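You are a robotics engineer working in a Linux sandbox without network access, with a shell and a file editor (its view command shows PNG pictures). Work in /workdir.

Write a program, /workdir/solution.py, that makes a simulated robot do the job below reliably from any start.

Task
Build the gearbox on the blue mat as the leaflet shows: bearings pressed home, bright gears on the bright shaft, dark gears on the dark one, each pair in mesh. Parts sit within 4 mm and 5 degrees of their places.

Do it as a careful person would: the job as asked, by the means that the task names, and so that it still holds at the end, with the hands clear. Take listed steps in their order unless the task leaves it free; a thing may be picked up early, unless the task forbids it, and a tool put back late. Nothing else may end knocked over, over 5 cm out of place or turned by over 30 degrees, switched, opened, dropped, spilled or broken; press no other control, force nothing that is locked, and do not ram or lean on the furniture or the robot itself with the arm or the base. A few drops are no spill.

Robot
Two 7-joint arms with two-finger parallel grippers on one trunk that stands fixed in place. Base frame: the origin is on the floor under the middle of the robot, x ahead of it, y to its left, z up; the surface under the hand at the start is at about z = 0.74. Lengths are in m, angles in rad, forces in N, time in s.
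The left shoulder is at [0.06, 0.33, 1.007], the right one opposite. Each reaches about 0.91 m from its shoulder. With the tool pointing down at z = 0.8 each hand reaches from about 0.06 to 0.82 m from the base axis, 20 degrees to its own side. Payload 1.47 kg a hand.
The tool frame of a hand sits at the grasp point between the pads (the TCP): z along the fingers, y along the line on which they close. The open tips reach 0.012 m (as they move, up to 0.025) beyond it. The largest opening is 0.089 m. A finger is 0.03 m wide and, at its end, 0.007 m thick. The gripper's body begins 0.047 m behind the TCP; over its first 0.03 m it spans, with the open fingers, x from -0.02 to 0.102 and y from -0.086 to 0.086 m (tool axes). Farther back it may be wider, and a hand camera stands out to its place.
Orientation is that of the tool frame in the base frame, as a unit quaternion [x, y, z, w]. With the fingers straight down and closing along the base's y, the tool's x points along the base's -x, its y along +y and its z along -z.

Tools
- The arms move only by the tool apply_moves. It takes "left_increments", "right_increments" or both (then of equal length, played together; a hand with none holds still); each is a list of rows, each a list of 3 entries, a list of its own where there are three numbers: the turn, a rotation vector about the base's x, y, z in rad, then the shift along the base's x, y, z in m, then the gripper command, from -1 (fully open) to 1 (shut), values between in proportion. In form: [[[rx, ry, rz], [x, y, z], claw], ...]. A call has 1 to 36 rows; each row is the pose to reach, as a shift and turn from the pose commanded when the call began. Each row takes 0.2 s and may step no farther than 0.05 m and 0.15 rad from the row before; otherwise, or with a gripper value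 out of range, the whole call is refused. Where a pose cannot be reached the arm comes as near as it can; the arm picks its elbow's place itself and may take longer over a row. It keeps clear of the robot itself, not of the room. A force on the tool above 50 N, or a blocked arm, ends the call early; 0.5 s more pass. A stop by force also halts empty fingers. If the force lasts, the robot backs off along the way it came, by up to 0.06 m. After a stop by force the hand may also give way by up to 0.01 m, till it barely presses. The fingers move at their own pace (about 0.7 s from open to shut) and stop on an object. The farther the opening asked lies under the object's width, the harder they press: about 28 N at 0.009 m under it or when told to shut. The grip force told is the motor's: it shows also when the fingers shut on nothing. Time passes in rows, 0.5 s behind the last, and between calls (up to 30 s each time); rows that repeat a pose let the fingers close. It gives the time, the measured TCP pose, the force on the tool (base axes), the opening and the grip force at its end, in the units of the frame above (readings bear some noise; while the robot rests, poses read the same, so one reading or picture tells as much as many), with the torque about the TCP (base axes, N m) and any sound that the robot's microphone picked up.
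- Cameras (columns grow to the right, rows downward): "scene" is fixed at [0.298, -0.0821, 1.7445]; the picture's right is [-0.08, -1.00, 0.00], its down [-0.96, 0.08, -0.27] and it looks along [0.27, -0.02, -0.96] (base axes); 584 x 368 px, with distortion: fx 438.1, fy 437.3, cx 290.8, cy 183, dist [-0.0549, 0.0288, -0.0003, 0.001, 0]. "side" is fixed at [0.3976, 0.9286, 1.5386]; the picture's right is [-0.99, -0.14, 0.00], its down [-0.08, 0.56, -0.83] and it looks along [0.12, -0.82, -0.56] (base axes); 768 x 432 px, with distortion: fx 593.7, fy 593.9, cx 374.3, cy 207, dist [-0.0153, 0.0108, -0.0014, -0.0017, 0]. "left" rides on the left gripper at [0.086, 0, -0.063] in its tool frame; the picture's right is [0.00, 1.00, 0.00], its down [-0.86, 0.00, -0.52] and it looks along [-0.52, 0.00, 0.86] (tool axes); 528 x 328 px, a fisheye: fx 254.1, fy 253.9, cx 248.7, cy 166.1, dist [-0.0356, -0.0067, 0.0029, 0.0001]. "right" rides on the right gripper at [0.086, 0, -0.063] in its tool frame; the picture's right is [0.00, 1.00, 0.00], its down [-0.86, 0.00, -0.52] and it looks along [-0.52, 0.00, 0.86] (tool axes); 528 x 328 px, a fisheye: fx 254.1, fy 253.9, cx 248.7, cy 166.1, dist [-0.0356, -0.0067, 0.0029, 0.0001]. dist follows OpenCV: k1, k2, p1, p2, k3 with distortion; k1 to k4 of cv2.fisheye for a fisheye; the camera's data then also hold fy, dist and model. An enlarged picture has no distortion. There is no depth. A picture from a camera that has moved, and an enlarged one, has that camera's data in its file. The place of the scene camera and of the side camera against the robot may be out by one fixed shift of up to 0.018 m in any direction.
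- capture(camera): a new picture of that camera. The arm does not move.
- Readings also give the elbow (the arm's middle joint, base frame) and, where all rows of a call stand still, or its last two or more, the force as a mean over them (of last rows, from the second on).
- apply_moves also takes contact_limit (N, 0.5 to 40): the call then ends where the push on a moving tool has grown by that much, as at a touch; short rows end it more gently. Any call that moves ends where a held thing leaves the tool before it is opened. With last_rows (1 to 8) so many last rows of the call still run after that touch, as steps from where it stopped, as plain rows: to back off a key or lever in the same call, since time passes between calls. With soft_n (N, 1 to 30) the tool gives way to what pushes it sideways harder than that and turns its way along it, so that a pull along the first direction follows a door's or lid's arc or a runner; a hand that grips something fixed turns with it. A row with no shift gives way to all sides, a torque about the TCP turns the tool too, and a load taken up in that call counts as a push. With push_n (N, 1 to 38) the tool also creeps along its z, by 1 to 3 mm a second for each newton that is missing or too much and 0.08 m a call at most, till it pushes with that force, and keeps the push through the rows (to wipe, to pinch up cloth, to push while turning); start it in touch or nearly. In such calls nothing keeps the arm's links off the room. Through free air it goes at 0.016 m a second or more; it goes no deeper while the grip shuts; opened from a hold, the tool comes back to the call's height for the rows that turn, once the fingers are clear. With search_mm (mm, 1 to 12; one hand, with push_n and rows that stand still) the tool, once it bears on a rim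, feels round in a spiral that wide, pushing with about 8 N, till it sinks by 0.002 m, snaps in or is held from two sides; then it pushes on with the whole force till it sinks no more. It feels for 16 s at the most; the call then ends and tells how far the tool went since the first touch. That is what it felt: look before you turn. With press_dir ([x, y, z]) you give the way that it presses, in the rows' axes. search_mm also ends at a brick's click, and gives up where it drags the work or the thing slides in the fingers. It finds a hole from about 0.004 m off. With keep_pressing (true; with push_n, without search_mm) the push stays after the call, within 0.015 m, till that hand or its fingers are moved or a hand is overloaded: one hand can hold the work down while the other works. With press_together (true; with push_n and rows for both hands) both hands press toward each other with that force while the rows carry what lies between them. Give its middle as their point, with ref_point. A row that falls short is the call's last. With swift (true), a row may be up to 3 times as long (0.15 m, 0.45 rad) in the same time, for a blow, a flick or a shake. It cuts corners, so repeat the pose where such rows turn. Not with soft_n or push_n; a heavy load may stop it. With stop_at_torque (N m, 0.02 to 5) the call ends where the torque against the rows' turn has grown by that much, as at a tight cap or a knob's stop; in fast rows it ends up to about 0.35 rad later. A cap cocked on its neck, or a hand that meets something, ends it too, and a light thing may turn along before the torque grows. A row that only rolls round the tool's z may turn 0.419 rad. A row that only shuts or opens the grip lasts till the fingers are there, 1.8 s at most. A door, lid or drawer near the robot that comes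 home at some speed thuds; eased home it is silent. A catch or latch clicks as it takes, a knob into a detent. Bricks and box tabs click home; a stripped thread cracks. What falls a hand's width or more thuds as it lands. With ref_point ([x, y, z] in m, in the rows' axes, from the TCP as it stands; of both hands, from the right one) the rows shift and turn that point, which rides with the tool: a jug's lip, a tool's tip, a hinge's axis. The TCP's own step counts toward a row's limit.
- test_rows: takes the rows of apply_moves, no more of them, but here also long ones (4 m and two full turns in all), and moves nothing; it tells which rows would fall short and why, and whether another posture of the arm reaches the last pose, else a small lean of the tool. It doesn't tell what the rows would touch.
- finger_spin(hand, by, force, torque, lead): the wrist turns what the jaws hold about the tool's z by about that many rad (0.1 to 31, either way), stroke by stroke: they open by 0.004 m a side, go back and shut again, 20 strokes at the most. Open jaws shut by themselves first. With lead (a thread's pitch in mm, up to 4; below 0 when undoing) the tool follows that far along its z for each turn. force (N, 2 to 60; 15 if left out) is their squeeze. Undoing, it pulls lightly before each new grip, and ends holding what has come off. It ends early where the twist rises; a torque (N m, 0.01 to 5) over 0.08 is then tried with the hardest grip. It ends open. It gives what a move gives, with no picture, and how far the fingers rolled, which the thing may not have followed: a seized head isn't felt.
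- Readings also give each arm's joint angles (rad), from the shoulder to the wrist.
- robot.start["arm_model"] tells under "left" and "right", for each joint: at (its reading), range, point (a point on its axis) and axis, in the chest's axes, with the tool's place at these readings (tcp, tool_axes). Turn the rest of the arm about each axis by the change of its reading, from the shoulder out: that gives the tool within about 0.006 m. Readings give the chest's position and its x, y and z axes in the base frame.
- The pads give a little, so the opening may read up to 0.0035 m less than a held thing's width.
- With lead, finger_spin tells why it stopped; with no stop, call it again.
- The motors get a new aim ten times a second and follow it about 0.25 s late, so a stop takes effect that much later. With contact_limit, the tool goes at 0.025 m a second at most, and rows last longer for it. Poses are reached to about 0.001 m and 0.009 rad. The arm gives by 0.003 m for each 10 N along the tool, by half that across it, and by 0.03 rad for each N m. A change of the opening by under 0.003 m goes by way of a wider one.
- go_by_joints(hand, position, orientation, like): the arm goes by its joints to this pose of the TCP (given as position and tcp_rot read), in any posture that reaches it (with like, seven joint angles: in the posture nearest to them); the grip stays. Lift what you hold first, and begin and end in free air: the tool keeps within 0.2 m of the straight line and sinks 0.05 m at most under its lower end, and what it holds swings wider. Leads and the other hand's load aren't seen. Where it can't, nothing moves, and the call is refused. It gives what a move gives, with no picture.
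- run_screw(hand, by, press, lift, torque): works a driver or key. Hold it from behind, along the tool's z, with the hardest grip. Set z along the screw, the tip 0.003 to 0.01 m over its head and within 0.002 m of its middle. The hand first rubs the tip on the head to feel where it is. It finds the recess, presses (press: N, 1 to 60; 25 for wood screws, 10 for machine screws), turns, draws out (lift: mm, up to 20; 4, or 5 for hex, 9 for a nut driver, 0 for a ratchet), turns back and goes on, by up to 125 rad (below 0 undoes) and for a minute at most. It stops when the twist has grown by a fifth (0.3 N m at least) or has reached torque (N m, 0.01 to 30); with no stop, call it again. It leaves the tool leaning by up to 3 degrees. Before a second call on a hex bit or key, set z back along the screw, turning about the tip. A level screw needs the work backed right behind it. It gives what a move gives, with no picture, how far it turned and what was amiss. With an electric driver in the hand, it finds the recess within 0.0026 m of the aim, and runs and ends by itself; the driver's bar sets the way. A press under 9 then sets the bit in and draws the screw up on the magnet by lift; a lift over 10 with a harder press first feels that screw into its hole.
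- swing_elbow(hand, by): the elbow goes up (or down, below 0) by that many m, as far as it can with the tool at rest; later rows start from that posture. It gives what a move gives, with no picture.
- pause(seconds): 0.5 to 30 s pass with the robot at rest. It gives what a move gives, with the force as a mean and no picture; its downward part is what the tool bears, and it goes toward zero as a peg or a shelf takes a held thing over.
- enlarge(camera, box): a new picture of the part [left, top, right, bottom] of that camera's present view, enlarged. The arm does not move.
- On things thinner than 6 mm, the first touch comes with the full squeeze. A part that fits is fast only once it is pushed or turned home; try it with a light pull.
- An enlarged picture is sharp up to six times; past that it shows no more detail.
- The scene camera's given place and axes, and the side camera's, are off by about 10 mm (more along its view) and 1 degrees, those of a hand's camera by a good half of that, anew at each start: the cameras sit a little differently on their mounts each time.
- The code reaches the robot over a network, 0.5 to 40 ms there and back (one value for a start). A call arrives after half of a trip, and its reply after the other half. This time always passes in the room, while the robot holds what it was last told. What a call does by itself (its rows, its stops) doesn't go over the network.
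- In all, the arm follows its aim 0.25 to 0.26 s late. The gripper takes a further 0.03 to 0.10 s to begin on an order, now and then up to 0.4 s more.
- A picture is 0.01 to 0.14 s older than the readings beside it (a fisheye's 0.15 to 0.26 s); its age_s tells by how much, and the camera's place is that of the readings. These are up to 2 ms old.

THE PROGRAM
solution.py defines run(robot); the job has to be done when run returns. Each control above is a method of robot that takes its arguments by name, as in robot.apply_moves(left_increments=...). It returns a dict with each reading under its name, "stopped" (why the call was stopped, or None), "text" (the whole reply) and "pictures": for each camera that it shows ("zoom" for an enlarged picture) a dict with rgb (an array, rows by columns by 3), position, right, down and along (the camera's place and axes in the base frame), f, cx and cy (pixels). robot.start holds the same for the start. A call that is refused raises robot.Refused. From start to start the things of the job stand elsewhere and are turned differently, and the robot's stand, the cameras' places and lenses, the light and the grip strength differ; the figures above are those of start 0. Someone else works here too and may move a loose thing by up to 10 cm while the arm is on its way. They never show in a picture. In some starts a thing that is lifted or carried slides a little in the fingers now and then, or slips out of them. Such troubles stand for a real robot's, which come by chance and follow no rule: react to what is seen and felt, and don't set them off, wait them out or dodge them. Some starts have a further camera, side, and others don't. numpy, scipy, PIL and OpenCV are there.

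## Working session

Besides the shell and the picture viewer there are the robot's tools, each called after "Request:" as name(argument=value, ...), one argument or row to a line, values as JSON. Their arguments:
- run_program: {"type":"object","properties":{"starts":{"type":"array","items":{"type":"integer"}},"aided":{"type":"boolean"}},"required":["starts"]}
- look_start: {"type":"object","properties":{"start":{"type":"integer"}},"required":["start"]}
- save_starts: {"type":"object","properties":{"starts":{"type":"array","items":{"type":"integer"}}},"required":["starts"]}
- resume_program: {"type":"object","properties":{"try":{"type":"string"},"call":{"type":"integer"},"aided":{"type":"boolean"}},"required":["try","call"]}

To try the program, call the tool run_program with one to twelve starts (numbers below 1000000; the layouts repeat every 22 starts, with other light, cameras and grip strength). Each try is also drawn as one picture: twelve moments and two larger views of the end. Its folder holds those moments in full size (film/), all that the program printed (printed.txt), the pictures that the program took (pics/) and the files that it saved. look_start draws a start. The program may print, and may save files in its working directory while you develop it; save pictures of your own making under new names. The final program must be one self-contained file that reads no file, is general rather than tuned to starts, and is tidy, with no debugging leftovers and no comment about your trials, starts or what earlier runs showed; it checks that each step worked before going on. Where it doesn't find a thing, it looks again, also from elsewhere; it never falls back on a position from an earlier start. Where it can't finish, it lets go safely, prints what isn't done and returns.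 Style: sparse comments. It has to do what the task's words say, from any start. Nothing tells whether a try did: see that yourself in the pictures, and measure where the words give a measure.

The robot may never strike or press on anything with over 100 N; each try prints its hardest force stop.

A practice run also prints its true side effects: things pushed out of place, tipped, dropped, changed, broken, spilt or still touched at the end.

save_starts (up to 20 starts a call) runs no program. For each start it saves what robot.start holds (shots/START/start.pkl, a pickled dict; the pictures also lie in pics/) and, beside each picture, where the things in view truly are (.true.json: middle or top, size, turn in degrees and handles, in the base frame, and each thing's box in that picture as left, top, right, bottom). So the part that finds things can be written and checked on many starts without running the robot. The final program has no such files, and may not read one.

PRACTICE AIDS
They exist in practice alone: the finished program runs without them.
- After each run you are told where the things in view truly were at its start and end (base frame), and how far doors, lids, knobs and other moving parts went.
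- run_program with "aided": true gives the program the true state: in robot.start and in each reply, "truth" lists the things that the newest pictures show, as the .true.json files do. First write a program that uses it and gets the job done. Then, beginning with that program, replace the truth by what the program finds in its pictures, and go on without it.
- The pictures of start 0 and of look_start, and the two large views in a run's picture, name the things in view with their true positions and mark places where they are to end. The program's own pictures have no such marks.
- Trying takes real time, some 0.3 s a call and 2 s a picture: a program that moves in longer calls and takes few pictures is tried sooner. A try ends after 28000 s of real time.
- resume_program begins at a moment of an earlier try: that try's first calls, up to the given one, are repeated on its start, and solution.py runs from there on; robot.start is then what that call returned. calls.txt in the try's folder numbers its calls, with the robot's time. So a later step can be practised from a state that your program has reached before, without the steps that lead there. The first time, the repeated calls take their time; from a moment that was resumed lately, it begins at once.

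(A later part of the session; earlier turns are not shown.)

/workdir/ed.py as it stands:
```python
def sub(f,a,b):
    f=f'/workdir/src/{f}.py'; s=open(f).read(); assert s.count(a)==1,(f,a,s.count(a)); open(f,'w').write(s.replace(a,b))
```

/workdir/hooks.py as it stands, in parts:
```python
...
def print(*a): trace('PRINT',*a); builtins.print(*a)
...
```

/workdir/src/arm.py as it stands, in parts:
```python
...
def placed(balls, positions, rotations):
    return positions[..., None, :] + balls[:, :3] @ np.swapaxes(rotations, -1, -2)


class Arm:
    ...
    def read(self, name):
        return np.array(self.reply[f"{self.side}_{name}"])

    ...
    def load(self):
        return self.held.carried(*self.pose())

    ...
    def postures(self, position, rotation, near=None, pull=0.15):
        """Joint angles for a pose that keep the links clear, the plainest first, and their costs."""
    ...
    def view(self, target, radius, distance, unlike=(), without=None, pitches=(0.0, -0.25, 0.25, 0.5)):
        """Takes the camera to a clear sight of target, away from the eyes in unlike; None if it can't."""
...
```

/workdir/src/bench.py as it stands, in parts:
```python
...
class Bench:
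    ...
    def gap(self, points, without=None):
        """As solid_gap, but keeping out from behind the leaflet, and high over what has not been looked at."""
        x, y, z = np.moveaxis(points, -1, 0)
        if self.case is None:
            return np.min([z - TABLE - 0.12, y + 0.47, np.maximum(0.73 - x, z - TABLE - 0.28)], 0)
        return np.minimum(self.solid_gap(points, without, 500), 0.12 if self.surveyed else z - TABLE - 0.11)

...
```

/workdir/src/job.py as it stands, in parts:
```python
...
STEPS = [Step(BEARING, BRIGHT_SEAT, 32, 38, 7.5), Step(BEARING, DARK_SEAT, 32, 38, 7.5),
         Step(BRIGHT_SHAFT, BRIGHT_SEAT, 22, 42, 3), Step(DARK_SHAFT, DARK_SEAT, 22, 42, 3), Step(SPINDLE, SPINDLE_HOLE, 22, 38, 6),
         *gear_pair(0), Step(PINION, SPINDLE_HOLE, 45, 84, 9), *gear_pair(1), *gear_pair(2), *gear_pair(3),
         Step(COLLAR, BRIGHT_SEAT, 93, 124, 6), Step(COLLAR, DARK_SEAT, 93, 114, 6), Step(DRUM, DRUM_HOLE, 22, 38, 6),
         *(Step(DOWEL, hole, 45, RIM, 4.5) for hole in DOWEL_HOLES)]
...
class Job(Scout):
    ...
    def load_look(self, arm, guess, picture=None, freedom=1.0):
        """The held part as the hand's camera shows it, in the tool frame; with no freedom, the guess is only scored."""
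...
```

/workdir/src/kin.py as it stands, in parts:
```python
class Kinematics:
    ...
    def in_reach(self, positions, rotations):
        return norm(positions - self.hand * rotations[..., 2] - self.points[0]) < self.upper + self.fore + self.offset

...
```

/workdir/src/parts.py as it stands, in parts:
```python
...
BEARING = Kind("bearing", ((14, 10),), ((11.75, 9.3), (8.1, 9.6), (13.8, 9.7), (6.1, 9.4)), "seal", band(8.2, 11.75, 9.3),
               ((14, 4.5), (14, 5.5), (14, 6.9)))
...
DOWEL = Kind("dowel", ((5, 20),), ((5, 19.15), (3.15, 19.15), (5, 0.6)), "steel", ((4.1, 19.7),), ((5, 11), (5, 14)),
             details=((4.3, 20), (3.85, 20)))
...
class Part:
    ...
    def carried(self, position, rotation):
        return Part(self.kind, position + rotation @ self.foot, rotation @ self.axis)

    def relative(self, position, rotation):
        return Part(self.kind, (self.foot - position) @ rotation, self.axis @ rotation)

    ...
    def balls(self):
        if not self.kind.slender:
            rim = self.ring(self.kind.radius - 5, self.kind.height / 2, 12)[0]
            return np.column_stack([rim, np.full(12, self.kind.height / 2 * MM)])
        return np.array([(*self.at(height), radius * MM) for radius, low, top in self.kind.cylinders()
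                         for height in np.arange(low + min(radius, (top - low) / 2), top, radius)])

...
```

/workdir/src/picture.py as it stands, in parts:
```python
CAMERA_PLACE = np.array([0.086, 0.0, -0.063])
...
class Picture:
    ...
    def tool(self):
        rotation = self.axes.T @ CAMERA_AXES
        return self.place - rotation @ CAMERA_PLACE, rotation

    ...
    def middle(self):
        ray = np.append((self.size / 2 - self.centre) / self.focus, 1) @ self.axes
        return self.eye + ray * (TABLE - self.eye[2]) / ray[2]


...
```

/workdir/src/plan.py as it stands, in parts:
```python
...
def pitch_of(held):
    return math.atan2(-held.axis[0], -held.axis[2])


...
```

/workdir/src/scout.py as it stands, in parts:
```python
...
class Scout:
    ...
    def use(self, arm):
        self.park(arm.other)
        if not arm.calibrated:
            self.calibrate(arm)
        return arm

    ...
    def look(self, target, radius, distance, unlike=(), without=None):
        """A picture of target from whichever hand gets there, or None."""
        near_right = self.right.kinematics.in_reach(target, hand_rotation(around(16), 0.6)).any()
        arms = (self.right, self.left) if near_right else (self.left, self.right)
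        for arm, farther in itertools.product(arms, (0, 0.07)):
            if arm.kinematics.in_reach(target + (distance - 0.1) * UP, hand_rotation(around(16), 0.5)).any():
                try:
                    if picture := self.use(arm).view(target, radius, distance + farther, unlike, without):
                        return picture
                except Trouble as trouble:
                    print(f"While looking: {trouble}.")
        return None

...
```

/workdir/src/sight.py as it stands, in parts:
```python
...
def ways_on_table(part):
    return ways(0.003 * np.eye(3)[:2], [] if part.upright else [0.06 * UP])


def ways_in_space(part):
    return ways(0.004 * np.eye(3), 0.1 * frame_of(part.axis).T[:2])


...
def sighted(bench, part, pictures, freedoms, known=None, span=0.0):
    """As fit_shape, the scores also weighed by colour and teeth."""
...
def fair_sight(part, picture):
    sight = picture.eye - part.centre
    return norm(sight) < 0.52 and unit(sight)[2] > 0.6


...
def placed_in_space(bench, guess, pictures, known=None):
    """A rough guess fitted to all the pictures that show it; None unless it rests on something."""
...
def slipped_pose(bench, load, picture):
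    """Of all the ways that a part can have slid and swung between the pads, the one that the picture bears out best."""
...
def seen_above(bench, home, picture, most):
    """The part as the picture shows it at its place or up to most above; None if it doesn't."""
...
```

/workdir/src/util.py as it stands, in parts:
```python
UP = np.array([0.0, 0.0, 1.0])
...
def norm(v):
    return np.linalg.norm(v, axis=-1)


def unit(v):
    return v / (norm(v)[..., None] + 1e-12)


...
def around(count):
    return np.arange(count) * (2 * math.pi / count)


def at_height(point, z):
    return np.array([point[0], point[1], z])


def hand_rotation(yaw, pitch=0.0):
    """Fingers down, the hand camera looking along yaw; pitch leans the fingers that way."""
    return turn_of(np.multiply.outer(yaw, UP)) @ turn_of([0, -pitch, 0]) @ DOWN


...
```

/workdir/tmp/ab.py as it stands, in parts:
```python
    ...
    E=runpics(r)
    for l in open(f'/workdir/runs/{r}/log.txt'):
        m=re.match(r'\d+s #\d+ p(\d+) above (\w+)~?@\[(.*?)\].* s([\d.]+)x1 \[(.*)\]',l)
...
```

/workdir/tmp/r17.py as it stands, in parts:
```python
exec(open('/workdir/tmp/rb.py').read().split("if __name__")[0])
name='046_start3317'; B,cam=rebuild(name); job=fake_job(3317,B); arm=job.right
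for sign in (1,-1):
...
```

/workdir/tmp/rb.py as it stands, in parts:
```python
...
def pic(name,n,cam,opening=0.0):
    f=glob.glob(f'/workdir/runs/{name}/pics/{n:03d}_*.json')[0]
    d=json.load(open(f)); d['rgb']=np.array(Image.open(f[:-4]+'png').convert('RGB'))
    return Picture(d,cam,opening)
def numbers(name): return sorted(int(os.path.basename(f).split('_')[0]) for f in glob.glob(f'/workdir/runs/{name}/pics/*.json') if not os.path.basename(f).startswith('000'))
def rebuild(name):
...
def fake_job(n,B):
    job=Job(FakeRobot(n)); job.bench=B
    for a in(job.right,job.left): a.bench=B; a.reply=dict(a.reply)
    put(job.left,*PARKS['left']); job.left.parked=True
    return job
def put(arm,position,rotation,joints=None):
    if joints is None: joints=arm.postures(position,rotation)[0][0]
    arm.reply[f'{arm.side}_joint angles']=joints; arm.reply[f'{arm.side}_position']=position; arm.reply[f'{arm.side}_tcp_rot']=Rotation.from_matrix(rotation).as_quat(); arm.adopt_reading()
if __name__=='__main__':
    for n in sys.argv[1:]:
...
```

```bash
cd /workdir && cat > tmp/f17.py <<'E'
exec(open('/workdir/tmp/rb.py').read().split("if __name__")[0])
name='046_start3317'; B,cam=rebuild(name); job=fake_job(3317,B); arm=job.right
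print(B.case.pose,B.mat.pose,B.leaflet.pose,B.rack.pose)
part=Part(BEARING,np.array([0.928,-0.408,0.740]),UP,((0.8,UP),)); B.loose=[part]
put(arm,np.array([0.8,-0.39,0.85]),hand_rotation(0,0.2))
target=part.centre
print('near_right',arm.kinematics.in_reach(target, hand_rotation(around(16), 0.6)).any())
for distance in (0.22,0.29):
    print('gate',arm.kinematics.in_reach(target + (distance - 0.1) * UP, hand_rotation(around(16), 0.5)).any())
    hand, yaws = arm.balls(), around(16) + 0.2
    pitches=(0.0, -0.25, 0.25, 0.5)
    rotations = np.concatenate([hand_rotation(yaws, pitch) for pitch in pitches])
    rays = rotations @ [-0.276, 0, 0.961]
    eyes = target - distance * rays
    positions = eyes - rotations @ CAMERA_PLACE
    clear = (B.gap(placed(hand, positions, rotations)) - hand[:, 3]).min(1) > 0.02
    for i in range(len(rays)):
        c=arm.postures(positions[i], rotations[i])[1][:1]
        if len(c): print(distance,pitches[i//16],yaws[i%16].round(2),clear[i],c,eyes[i]*1e3,rays[i][2].round(2))
for n in numbers(name)[24:60]:
    p=pic(name,n,cam); f=sighted(B,part,[p],ways_on_table(part),part,0.004)
    print(n,p.eye*1e3,'mid',p.middle()*1e3,f and (f.centre*1e3,round(f.score,2)),fair_sight(part,p))
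E
python tmp/f17.py
```

```text
[ 0.6  -0.13  0.74  0.  ] [ 0.71 -0.13  0.74  0.  ] [ 0.78 -0.13  0.74  0.01] [ 0.7  -0.37  0.74  0.09]
near_right False
gate False
gate False
0.29 0.5 0.2 False [1.09] [ 728.21 -448.5   951.2 ] -0.71
0.29 0.5 5.7 False [0.52] [ 758.09 -295.36  951.2 ] -0.71
0.29 0.5 6.09 True [0.11] [ 727.92 -368.96  951.2 ] -0.71
87 [ 848.56 -394.54  988.51] mid [ 861.83 -398.12  740.  ] (array([ 927.05, -406.98,  745.  ]), 0.0) True
91 [ 732.08 -424.97  847.05] mid [ 838.78 -394.74  740.  ] None False
98 [ 848.47 -395.24  988.71] mid [ 861.38 -398.89  740.  ] (array([ 928.34, -408.4 ,  745.  ]), 0.9) True
100 [ 839.57 -404.64 1058.11] mid [ 842.28 -406.78  740.  ] (array([ 928.3 , -408.21,  745.  ]), 0.86) True
102 [ 839.57 -404.44 1057.81] mid [ 842.08 -406.6   740.  ] (array([ 928.74, -408.22,  745.  ]), 0.85) True
104 [ 839.57 -404.44 1057.71] mid [ 842.08 -406.59  740.  ] (array([ 928.71, -408.2 ,  745.  ]), 0.85) True
107 [ 839.57 -404.44 1057.71] mid [ 842.08 -406.59  740.  ] (array([ 928.71, -408.2 ,  745.  ]), 0.85) True
109 [ 839.57 -404.44 1057.71] mid [ 842.08 -406.59  740.  ] (array([ 928.71, -408.19,  745.  ]), 0.86) True
111 [ 839.57 -404.44 1057.81] mid [ 842.08 -406.6   740.  ] (array([ 928.74, -408.2 ,  745.  ]), 0.85) True
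113 [ 839.57 -404.44 1057.81] mid [ 842.08 -406.6   740.  ] (array([ 928.74, -408.2 ,  745.  ]), 0.85) True
116 [ 839.57 -404.44 1057.71] mid [ 842.08 -406.59  740.  ] (array([ 928.71, -408.2 ,  745.  ]), 0.85) True
118 [ 839.57 -404.44 1057.81] mid [ 842.08 -406.6   740.  ] (array([ 928.74, -408.2 ,  745.  ]), 0.85) True
120 [ 839.57 -404.44 1057.81] mid [ 842.08 -406.6   740.  ] (array([ 928.74, -408.21,  745.  ]), 0.85) True
122 [ 839.57 -404.44 1057.81] mid [ 842.08 -406.6   740.  ] (array([ 928.74, -408.2 ,  745.  ]), 0.85) True
124 [ 839.57 -404.44 1057.81] mid [ 842.08 -406.58  740.  ] (array([ 928.74, -408.2 ,  745.  ]), 0.85) True
127 [ 839.57 -404.44 1057.81] mid [ 842.08 -406.6   740.  ] (array([ 928.73, -408.2 ,  745.  ]), 0.85) True
129 [ 839.57 -404.44 1057.81] mid [ 842.08 -406.6   740.  ] (array([ 928.74, -408.21,  745.  ]), 0.85) True
131 [ 839.57 -404.44 1057.81] mid [ 842.08 -406.6   740.  ] (array([ 928.74, -408.21,  745.  ]), 0.85) True
133 [ 839.57 -404.44 1057.81] mid [ 842.08 -406.6   740.  ] (array([ 928.74, -408.2 ,  745.  ]), 0.85) True
135 [ 839.57 -404.44 1057.81] mid [ 842.08 -406.6   740.  ] (array([ 928.73, -408.22,  745.  ]), 0.85) True
138 [ 839.57 -404.44 1057.81] mid [ 842.08 -406.6   740.  ] (array([ 928.74, -408.21,  745.  ]), 0.85) True
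140 [ 839.57 -404.44 1057.81] mid [ 842.08 -406.6   740.  ] (array([ 928.74, -408.22,  745.  ]), 0.85) True
142 [ 839.57 -404.44 1057.71] mid [ 842.08 -406.59  740.  ] (array([ 928.72, -408.2 ,  745.  ]), 0.86) True
144 [ 839.57 -404.44 1057.71] mid [ 842.08 -406.59  740.  ] (array([ 928.71, -408.19,  745.  ]), 0.85) True
146 [ 839.57 -404.44 1057.71] mid [ 842.08 -406.59  740.  ] (array([ 928.71, -408.2 ,  745.  ]), 0.85) True
149 [ 839.57 -404.44 1057.81] mid [ 842.08 -406.6   740.  ] (array([ 928.73, -408.21,  745.  ]), 0.85) True
151 [ 839.57 -404.44 1057.71] mid [ 842.08 -406.58  740.  ] (array([ 928.7 , -408.18,  745.  ]), 0.85) True
153 [ 839.57 -404.44 1057.81] mid [ 842.08 -406.6   740.  ] (array([ 928.74, -408.21,  745.  ]), 0.85) True
155 [ 839.57 -404.44 1057.81] mid [ 842.08 -406.6   740.  ] (array([ 928.74, -408.19,  745.  ]), 0.85) True
157 [ 839.57 -404.44 1057.71] mid [ 842.08 -406.58  740.  ] (array([ 928.71, -408.17,  745.  ]), 0.85) True
159 [ 839.57 -404.44 1057.81] mid [ 842.08 -406.58  740.  ] (array([ 928.73, -408.16,  745.  ]), 0.85) True
162 [ 839.57 -404.44 1057.81] mid [ 842.08 -406.6   740.  ] (array([ 928.73, -408.19,  745.  ]), 0.85) True
164 [ 839.57 -404.44 1057.81] mid [ 842.08 -406.58  740.  ] (array([ 928.74, -408.17,  745.  ]), 0.85) True
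166 [ 839.57 -404.44 1057.81] mid [ 842.08 -406.6   740.  ] (array([ 928.73, -408.19,  745.  ]), 0.85) True
168 [ 839.57 -404.44 1057.71] mid [ 842.08 -406.58  740.  ] (array([ 928.71, -408.16,  745.  ]), 0.86) True
170 [ 839.57 -404.44 1057.71] mid [ 842.08 -406.58  740.  ] (array([ 928.72, -408.19,  745.  ]), 0.85) True
```

```bash
cd /workdir && grep -h " slipped " runs/0[34]*/log.txt -H | grep -v PRINT | awk '{print}' | sed 's#runs/##; s#/log.txt##' | cut -c1-220 | grep -i dowel | tail -70; grep -h " slipped " runs/0[34]*/log.txt | grep -v PRINT | wc -l
```

```text
032_start62:130s #66 p25 slipped dowel@[ 567.9 -104.8  811. ]ax[-0.2  -0.03  0.98] s0.55x1 0.32 [ 3.58 -0.34 -2.09] 12.45
032_start62:137s #76 p31 slipped dowel@[ 566.6 -104.   810.1]ax[-0.2  -0.03  0.98] s0.54x1 0.41 [ 5.07  0.29 -3.53] 12.60
033_start10:992s #601 p162 slipped dowel~@[ 555.3 -103.2  893.6]ax[-0.63  0.08  0.78] s0.62x1 0.29 [-6.29 -0.35  5.67] 41.16
033_start21:869s #531 p147 slipped dowel@[ 659.7 -233.5  900.2]ax[-0.14  0.25  0.96] s0.50x1 0.33 [ 1.76  0.4  -1.59] 10.43
033_start21:899s #561 p162 slipped dowel@[ 661.6 -231.5  901.9]ax[-0.14  0.25  0.96] s0.48x1 0.26 [-0.09 -0.11  0.8 ] 9.65
033_start4:915s #612 p177 slipped dowel~@[ 559.1 -101.2  819.7]ax[ 0.7  -0.7  -0.08] s0.23x1 0.26 [-11.01  -0.39 -10.31] -98.46
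033_start4:927s #622 p181 slipped dowel~@[476.6 -97.5 790.5]ax[ 0.87  0.5  -0.04] s0.39x1 0.15 [-4.74 -1.38  4.21] -3.32
034_start20:822s #973 p587 slipped dowel@[ 661.5 -223.7  806.1]ax[-0.24 -0.42  0.88] s0.44x1 0.38 [ 8.66 -0.11 -6.54] 28.95
034_start20:839s #995 p601 slipped dowel@[ 658.9 -228.3  807.2]ax[-0.23 -0.41  0.88] s0.55x1 0.41 [-0.9   0.05  2.72] 26.88
034_start20:881s #1059 p643 slipped dowel@[ 660.2 -227.3  806.8]ax[-0.07 -0.12  0.99] s0.53x1 0.46 [ 1.11  0.02 -1.05] 7.38
034_start21:104s #74 p34 slipped dowel@[ 567.9 -105.2  818.7]ax[0.13 0.05 0.99] s0.39x1 0.39 [ 4.5  -0.1  -4.48] -0.05
034_start21:261s #261 p139 slipped dowel@[ 658.5 -228.3  807.6]ax[-0.01 -0.08  1.  ] s0.58x1 0.31 [ 1.88 -0.65 -2.51] -0.37
034_start21:265s #269 p145 slipped dowel@[ 659.5 -226.6  808.3]ax[-0.01 -0.08  1.  ] s0.62x1 0.47 [ 4.14 -0.22 -4.61] 0.24
034_start21:270s #277 p151 slipped dowel@[ 657.  -237.7  807.4]ax[-0.01 -0.08  1.  ] s0.58x1 0.34 [ 4.36 -0.82 -4.92] -0.14
034_start21:274s #285 p157 slipped dowel@[ 658.  -234.3  806.7]ax[-0.05 -0.38  0.92] s0.62x1 0.26 [ 3.62 -0.54 -3.22] 14.68
034_start21:282s #299 p167 slipped dowel@[ 658.3 -233.3  806.8]ax[-0.06 -0.43  0.9 ] s0.60x1 0.38 [ 6.82 -0.45 -5.92] 16.63
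034_start21:287s #307 p173 slipped dowel@[ 656.5 -242.   806.2]ax[-0.01 -0.12  0.99] s0.62x1 0.17 [-1.71 -0.38  1.23] 2.70
034_start21:298s #327 p187 slipped dowel@[ 658.8 -231.   807.3]ax[-0.05 -0.41  0.91] s0.54x1 0.38 [ 6.43  0.05 -5.96] 20.61
034_start21:304s #335 p193 slipped dowel@[ 658.6 -226.3  808.1]ax[-0.01 -0.08  1.  ] s0.55x1 0.33 [ 1.36 -0.58 -1.77] 0.28
034_start21:308s #343 p199 slipped dowel@[ 657.9 -238.8  805.7]ax[-0.05 -0.41  0.91] s0.62x1 0.22 [-2.76 -0.77  2.14] 24.43
034_start21:314s #351 p205 slipped dowel@[ 657.4 -236.3  807.8]ax[-0.01 -0.09  1.  ] s0.55x1 0.34 [ 3.79 -0.69 -4.31] -0.18
035_start10:162s #67 p26 slipped dowel~@[ 566.3 -105.9  841.8]ax[0.63 0.08 0.78] s0.62x1 0.35 [-5.24 -0.42  4.55] 42.19
035_start20:386s #203 p89 slipped dowel@[ 569.5 -100.   829.4]ax[-0.17 -0.29  0.94] s0.56x1 0.36 [ 7.89 -0.3  -8.12] 15.64
035_start20:427s #235 p107 slipped dowel@[ 561.4 -107.1  794.6] s0.53x1 0.41 [-5.09 -0.3   4.56] 3.85
035_start20:501s #279 p123 slipped dowel@[ 566.4 -102.5  799.8]ax[-0.09 -0.06  0.99] s0.69x1 0.00 [-4.04  0.43  2.78] -5.00
035_start20:501s #282 p126 slipped dowel@[ 566.2 -102.8  799.8]ax[-0.09 -0.07  0.99] s0.69x1 0.00 [-3.76  0.39  2.55] -5.08
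035_start20:536s #309 p139 slipped dowel@[ 569.  -100.7  808.8]ax[0.04 0.03 1.  ] s0.79x1 0.31 [ 2.29  0.12 -1.18] -3.01
035_start20:540s #314 p142 slipped dowel@[571.9 -99.8 846. ]ax[0.04 0.03 1.  ] s0.78x1 0.54 [-5.75  0.05  4.4 ] -4.68
035_start3:401s #248 p110 slipped dowel@[ 711.  -184.5  805.3]ax[-0.03  0.21  0.98] s0.60x1 0.44 [ 0.6   0.19 -1.52] 2.14
035_start3:406s #253 p113 slipped dowel@[ 710.7 -188.9  845. ]ax[-0.01  0.14  0.99] s0.62x1 0.31 [ 9.41 -0.32 -5.95] -7.28
036_start21:193s #107 p37 slipped dowel@[ 654.8 -224.8  828.7]ax[0.23 0.1  0.97] s0.73x1 0.37 [ 3.18  0.09 -2.54] 4.83
037_start1102:811s #515 p142 slipped dowel~@[ 562.5 -106.3  892.9]ax[ 0.55 -0.55  0.63] s0.39x1 0.12 [0.19 1.16 7.94] 52.08
040_start1114:2707s #1049 p369 slipped dowel@[ 657.7 -227.3  803.1]ax[-0.03  0.06  1.  ] s0.56x1 0.58 [-0.67  0.51  1.31] 6.67
040_start1116:2601s #873 p291 slipped dowel@[ 559.4 -104.2  902.7]ax[ 0.15 -0.2   0.97] s0.55x1 0.42 [-0.18 -0.25  1.39] 21.38
040_start1116:2677s #914 p312 slipped dowel@[556.2 -99.3 806.5]ax[ 0.2  -0.2   0.96] s0.42x1 0.43 [ 8.37 -0.75 -4.95] 20.01
040_start1116:2685s #919 p315 slipped dowel@[ 558.4 -102.8  900.3] s0.50x1 0.49 [-8.68  0.49  6.01] -10.28
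040_start1116:3115s #1068 p375 slipped dowel@[ 561.9 -105.4  804.6] s0.69x1 0.49 [-1.7   0.18  1.81] -5.33
56
```

```bash
cd /workdir && cat src/picture.py | sed -n 1,176p
```

```text
CAMERA_PLACE = np.array([0.086, 0.0, -0.063])
CAMERA_AXES = np.array([[0.0, 1.0, 0.0], [-0.85592, 0.0, -0.51711], [-0.51711, 0.0, 0.85592]])


class Camera:
    """What is learnt about a hand camera: its mount's error (shift, turn) and how it shows grey."""

    def __init__(self):
        self.mount, self.grey = np.zeros(6), np.ones(3)


class Picture:
    def __init__(self, data, camera, opening=0.0):
        self.rgb, self.camera, self.opening = data["rgb"], camera, opening
        self.place = np.array(data["position"])
        left, _, right = np.linalg.svd([data["right"], data["down"], data["along"]])
        self.axes = left @ right
        self.focus = np.array([data["f"], data.get("fy", data["f"])])
        self.centre = np.array([data["cx"], data["cy"]]) - 0.5
        self.fisheye = data["dist"] if data.get("model") == "fisheye" else None
        self.size = np.array(self.rgb.shape[1::-1])
        self.smooth = cv2.GaussianBlur(np.sqrt(self.rgb.astype(np.float32)), (0, 0), 0.8)

    def field(self):
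        return edge_field(self.smooth)

    def crisp_field(self):
        return cv2.GaussianBlur(edge_field(self.smooth, True), (0, 0), 1.0)

    @property
    def eye(self):
        return self.place + self.camera.mount[:3] @ self.axes

    def tool(self):
        rotation = self.axes.T @ CAMERA_AXES
        return self.place - rotation @ CAMERA_PLACE, rotation

    def project(self, points):
        local = (points - self.eye) @ (self.axes.T @ turn_of(self.camera.mount[3:]))
        flat, depth = local[..., :2], local[..., 2:]
        if self.fisheye is None:
            return flat / np.maximum(depth, 1e-3) * self.focus + self.centre
        angle = np.arctan2(norm(flat)[..., None], depth)
        bent = angle * (1 + sum(k * angle ** (2 * i + 2) for i, k in enumerate(self.fisheye)))
        return unit(flat) * bent * self.focus + self.centre

    def shows(self, pixels, border=3):
        return ((pixels > border) & (pixels < self.size - 1 - border)).all(-1)

    def past_fingers(self, points):
        position, rotation = self.tool()
        eye, local = (self.eye - position) @ rotation, (points - position) @ rotation
        clear = True
        for face in (0.015, 0.005, -0.005, -0.015):
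            share = np.minimum((eye[0] - face) / np.maximum(eye[0] - local[..., :1], 1e-6), 1)
            x, y, z = np.moveaxis(eye + share * (local - eye), -1, 0)
            out = abs(y) - self.opening / 2
            beside = (out < 0) | (out > np.interp(z, [-0.05, -0.015, 0.01], [0.05, 0.019, 0.012]))
            clear &= (x > 0.016) | (z > 0.028) | (beside & (z > -0.04))
        return clear

    def sample(self, image, pixels):
        grid = pixels.astype(np.float32).reshape(-1, pixels.shape[-2], 2)
        values = cv2.remap(image, grid, None, cv2.INTER_LINEAR, borderMode=cv2.BORDER_REPLICATE)
        return values.reshape(pixels.shape[:-1] + image.shape[2:])

    def normals(self, points, tangents):
        pixels = self.project(points)
        along = unit(self.project(points + 1e-4 * tangents) - pixels)
        return pixels, along[..., ::-1] * [1, -1]

    def nearest_edges(self, points, tangents, reach):
        """For each point the strongest edge within reach (pixels) across its tangent, and its normal."""
        pixels, normals = self.normals(points, tangents)
        steps = np.arange(-reach - 1, reach + 1.1, 0.5)
        strip = self.sample(self.smooth, pixels[:, None] + steps[:, None] * normals[:, None])
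        slope = norm(ndimage.gaussian_filter1d(strip, 1.2, axis=1, order=1, mode="nearest"))
        peaks = (slope[:, 1:-1] > slope[:, :-2]) & (slope[:, 1:-1] >= slope[:, 2:])
        best = (peaks * slope[:, 1:-1] / (1 + (steps[1:-1] / reach * 2) ** 2)).argmax(1)
        before, top, after = (slope[np.arange(len(best)), best + i] for i in range(3))
        offsets = steps[best + 1] + 0.25 * (before - after) / np.minimum(before - 2 * top + after, -1e-9)
        found = peaks.any(1) & (top > 0.03) & self.shows(pixels, reach + 2)
        return pixels + offsets[:, None] * normals, normals, found

    def edge_support(self, points, tangents, width=None, crisp=False):
        """For each point, from -1 to 1: how well there is an edge along its tangent, peaking within width if given."""
        pixels, normals = self.normals(points, tangents)
        support = (self.sample(self.crisp_field if crisp else self.field, pixels) * doubled(normals)).sum(-1)
        if width is None:
            return support
        stride = normals * np.maximum(width * self.focus[0] / norm(points - self.eye), 0.8)[..., None]
        colours = np.array([self.sample(self.smooth, pixels + step * stride) for step in np.arange(-2.5, 3)])
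        slopes = (np.diff(colours, axis=0) ** 2).sum(-1)
        return support * np.maximum(slopes[2], 0.5 * slopes[1:4].max(0)) / (slopes.max(0) + 1e-6)

    def colour(self, points):
        return np.median(self.sample(self.smooth, self.project(points)), 0) / self.camera.grey

    def plan_edges(self, cells, crisp=False):
        """The edge field of the picture laid on a grid of points."""
        pixels = self.project(cells)
        return edge_field(self.sample(self.smooth, pixels), crisp) * self.shows(pixels)[..., None]

    def middle(self):
        ray = np.append((self.size / 2 - self.centre) / self.focus, 1) @ self.axes
        return self.eye + ray * (TABLE - self.eye[2]) / ray[2]


def doubled(directions):
    x, y = directions[..., 0], directions[..., 1]
    return np.stack([x * x - y * y, 2 * x * y], -1)


def edge_field(image, crisp=False):
    """Edge directions as doubled angles, saturating at weak contrast; if crisp, without shading and shadows."""
    dx, dy = (cv2.Sobel(image, cv2.CV_32F, *order, scale=1 / 8) for order in ((1, 0), (0, 1)))
    xx, yy, xy = ((a * b) @ np.ones(3, np.float32) for a, b in ((dx, dx), (dy, dy), (dx, dy)))
    floor = 0.2 ** 2
    if crisp:
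        slope = np.sqrt(xx + yy)
        ridge = np.maximum(slope - cv2.GaussianBlur(slope, (0, 0), 2.0), 0)
        floor = (0.06 * slope / (ridge + 1e-4)) ** 2 + 1e-6
    return np.dstack([xx - yy, 2 * xy]) / (xx + yy + floor)[..., None]


def match(field, points, tangents, step):
    """Mean edge support of a flat outline, for its origin at each cell of a plan's edge field."""
    cells = np.round(points[:, :2] / step).astype(int)
    half = abs(cells).max()
    kernel = np.zeros((2 * half + 1, 2 * half + 1, 2), np.float32)
    np.add.at(kernel, tuple((cells + half).T), doubled(tangents[:, :2] * [1, -1]) / len(points))
    return sum(cv2.filter2D(field[..., i], -1, kernel[..., i], borderType=cv2.BORDER_CONSTANT) for i in range(2))


def square_grid(middle, span, step):
    offsets = np.arange(-span, span, step)
    return middle + np.stack(np.meshgrid(offsets, offsets, 0, indexing="ij"), -1)[:, :, 0]


def circle(centre, radius, count=32):
    angles = around(count)
    return centre + radius * heading(angles), heading(angles + math.pi / 2)


def segment(begin, end, count):
    return np.linspace(begin, end, count + 2)[1:-1], np.tile(unit(np.subtract(end, begin)), (count, 1))


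def polygon(corners, spacing):
    corners = np.array(corners, float)
    return joined([segment(a, b, int(norm(b - a) / spacing)) for a, b in zip(corners, np.roll(corners, -1, 0))])


def joined(pieces):
    return tuple(np.concatenate(column) for column in zip(*pieces))


def fit_edges(pictures, outline, guess, spread, reaches):
    """Adjusts values so that outline(values, picture) -> points, tangents lies on the pictures' edges."""
    values = guess
    for reach in reaches:
        edges = [picture.nearest_edges(*outline(values, picture), reach) for picture in pictures]

        def misfit(trial):
            gaps = [((picture.project(outline(trial, picture)[0]) - pixels) * normals).sum(1)[found]
                    for picture, (pixels, normals, found) in zip(pictures, edges)]
            return np.concatenate([softened(np.concatenate(gaps) / (0.15 * reach)), (trial - guess) / spread])

        values = least_squares(misfit, values, x_scale=spread, max_nfev=8).x
    return values


def softened(residuals):
    return np.sign(residuals) * np.sqrt(np.log1p(residuals ** 2))
```

```bash
cd /workdir && cat > tmp/d19.py <<'E'
exec(open('/workdir/tmp/rb.py').read().split("if __name__")[0])
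name='046_start3319'; B,cam=rebuild(name); job=fake_job(3319,B); arm=job.right
B.fitted=[job.home(s) for s in STEPS[:-2]]
P=lambda n: pic(name,n,cam,0.009)
p=P(559); pos,rot=p.tool()
print('pitch',math.asin(-rot[2,0]))
g=Part(DOWEL,np.array([0,0,0.]),UP)
best=None
for x in np.arange(-0.012,0.013,0.004):
    c=pos+rot@[x,0,0.025]; guess=Part(DOWEL,at_height(c,0.7403),UP).relative(pos,rot)
    f=job.load_look(arm,guess,p)[0]; print(x,f.score,f.foot*1e3,pitch_of(f))
    if best is None or f.score>best.score: best=f
before=best
for n,full in ((573,None),(577,None),(580,581),(582,581),(587,None),(591,592),(593,592),(597,None),(600,601),(602,601)):
    p=P(n); now=job.load_look(arm,before,p)[0]; same=job.load_look(arm,before,p,0)[0]
    s=f'{n} same {same.score:.2f} now {now.score:.2f} {(now.centre-before.centre)*1e3}'
    if full:
        rough=slipped_pose(B,before.carried(*p.tool()),P(full)); other=job.load_look(arm,rough.relative(*p.tool()),p)[0]
        s+=f' rough {rough.score:.2f} other {other.score:.2f} {(other.centre-before.centre)*1e3} {math.degrees(pitch_of(other)-pitch_of(before)):.1f}'
    print(s)
home=job.home(STEPS[-2])
for n in (606,608,610,612,617):
    p=pic(name,n,cam,0.0145); f=seen_above(B,home,p,0.009); print(n,p.eye*1e3,f and ((f.foot-home.foot)*1e3,f.score))
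ps=[pic(name,n,cam,0.0145) for n in (608,610,612)]
f=placed_in_space(B,home,ps); print(f and (f.centre*1e3,f.axis,f.score))
f=sighted(B,home,ps,ways_in_space(home)); print(f and (f.centre*1e3,f.axis,f.score))
E
python tmp/d19.py
```

```text
[11  9  8  6]
pitch 0.24755626839987122
-0.012 0.2389758676094147 [-9.72  0.94 44.91] 0.2560913045959472
-0.008 0.5485554326749352 [ 3.8  -0.16 34.76] 0.26299634390586357
-0.004 0.5382115331056795 [ 3.87 -0.17 34.68] 0.2594866982185649
0.0 0.5381318774490506 [ 3.88 -0.16 34.69] 0.2601503343202244
0.004 0.5388619935674162 [ 3.91 -0.18 34.67] 0.26049440408870533
0.008 0.5319418160154167 [ 3.8  -0.15 34.74] 0.25823523694370915
0.012 0.04029031380879111 [12.44  0.15 31.21] 0.1805775802840254
573 same 0.38 now 0.34 [ 1.24  0.02 -0.9 ]
577 same 0.40 now 0.41 [ 0.57 -0.05 -0.56]
580 same 0.28 now 0.32 [ 0.76 -0.06 -0.64] rough 0.42 other 0.21 [ 4.09 -0.59 -2.53] 63.6
582 same 0.37 now 0.40 [ 1.06 -0.04 -0.95] rough 0.39 other 0.45 [-2.73  0.11  4.42] 24.5
587 same 0.41 now 0.47 [ 0.28 -0.04 -0.1 ]
591 same 0.25 now 0.19 [ 1.89  0.48 -2.57] rough 0.48 other 0.48 [ 3.    0.64 -4.21] 28.8
593 same 0.24 now 0.28 [ 2.32  0.2  -2.93] rough 0.49 other 0.40 [ 3.02  0.61 -4.37] 26.0
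597 same 0.30 now 0.34 [ 1.89 -0.1  -1.59]
600 same 0.33 now 0.42 [ 0.97 -0.05 -0.82] rough 0.42 other 0.28 [ 7.45 -0.13 -7.96] -5.7
602 same 0.33 now 0.36 [ 1.63  0.15 -1.35] rough 0.42 other 0.40 [ 0.56 -0.03 -0.56] -2.7
606 [527.15 -70.75 897.77] (array([ 0.58,  0.55, -0.25]), 0.41190451277934675)
608 [ 582.99 -176.65  955.17] None
610 [607.61 -59.7  923.97] None
612 [ 682.83 -226.81  924.75] None
617 [ 587.05 -165.05  918.44] None
(array([ 614.17, -155.71,  794.94]), array([-0.01,  0.05,  1.  ]), 0.1079577930944584)
(array([ 614.17, -155.71,  794.94]), array([-0.01,  0.05,  1.  ]), 0.1079577930944584)
```

```bash
cd /workdir && cp -r src src_bak_1505 && grep -h " pressed " runs/04[0-5]*/log.txt runs/038*/log.txt | cut -c1-60 | awk '{print $5}' | sort -n | tr '\n' ' '; sed -n 1,20p src/case.py; python - <<'E'
from ed import sub
sub('sight','''    for first in np.arange(-1.8, 1.8, 0.4):
        angles = first + np.arange(0, 0.4, 0.033 if load.kind.long else 0.08)
''','''    swings = np.arange(-1.8, 1.8, 0.4)[:, None] + np.arange(0, 0.4, 0.033 if load.kind.long else 0.08)
    for angles in [[0.0]] if load.kind is DOWEL else swings:
''')
sub('job','''if norm(now.axis - before.axis) < 0.15 else now)''','''if norm(turn) < 0.15 and now.axis @ before.axis > 0 else now)''')
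sub('arm','''    def view(self, target, radius, distance, unlike=(), without=None, pitches=(0.0, -0.25, 0.25, 0.5)):''','''    def view(self, target, radius, distance, unlike=(), without=None, pitches=VIEW_PITCHES):''')
sub('arm','''FULL_OPENING = 0.0888
''','''FULL_OPENING = 0.0888
VIEW_PITCHES, FAR_PITCHES = (0.0, -0.25, 0.25, 0.5), (-0.5, -0.75, -1.0)
''')
sub('scout','''        for arm, farther in itertools.product(arms, (0, 0.07)):
            if arm.kinematics.in_reach(target + (distance - 0.1) * UP, hand_rotation(around(16), 0.5)).any():
                try:
                    if picture := self.use(arm).view(target, radius, distance + farther, unlike, without):
''','''        for arm, (farther, pitches) in itertools.product(arms, ((0, VIEW_PITCHES), (0.07, VIEW_PITCHES), (0.04, FAR_PITCHES))):
            lean = 0.9 if arm is self.right or arm.calibrated else 0.5
            if arm.kinematics.in_reach(target + (distance - 0.1) * UP - 0.07 * unit(target) * (lean > 0.5), hand_rotation(around(16), lean)).any():
                try:
                    if picture := self.use(arm).view(target, radius, distance + farther, unlike, without, pitches):
''')
E
```

```text
-15.42 -10.13 -6.13 -4.97 -4.47 -4.38 -4.37 -4.06 -4.04 -4.00 -3.93 -3.92 -3.68 -3.60 -3.58 -3.58 -3.45 -3.31 -3.29 -3.17 -3.05 -3.01 -2.86 -2.69 -2.55 -2.35 -2.32 -2.29 -1.98 -0.64 # The case in mm: origin on the table under the bright shaft, the dark shaft toward -y.
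RIM, FLOOR, CRANK_FLOOR, UNDERSIDE = 54, 38, 32, 17
BRIGHT_SEAT, DARK_SEAT, DRUM_HOLE, SPINDLE_HOLE = (0, 0), (0, -39.74), (50.1, -15.05), (27.4, -78.9)
DOWEL_HOLES = ((-41.08, 24.11), (55.2, -100.47))
BOLT_HOLES = ((33.03, 108.24), (-20.99, 108.22), (55.09, 66.21), (-43.06, 66.21), (66.15, 14.12), (78.22, -50.08),
              (12.06, -112.47), (-32.1, -82.28), (-51.21, -28.07))
RIM_HOLES = [(*hole, 5.05) for hole in DOWEL_HOLES] + [(*hole, 2.84) for hole in BOLT_HOLES]
CRANK = (5.9, 68.3)
CHAMBER = np.array([(*BRIGHT_SEAT, 26.5), (*DARK_SEAT, 42), (*SPINDLE_HOLE, 28), (*DRUM_HOLE, 23)])
CLAMPS = (72.6, -62.4)


class Frame:
    """Something that stands on the table; pose is its x, y, z and yaw. Its own places are in mm."""

    def __init__(self, pose):
        self.pose = np.array(pose)
        self.turn = turn_of(self.pose[3] * UP)

    def spot(self, place, height=0):grep: runs/038*/log.txt: No such file or directory
```

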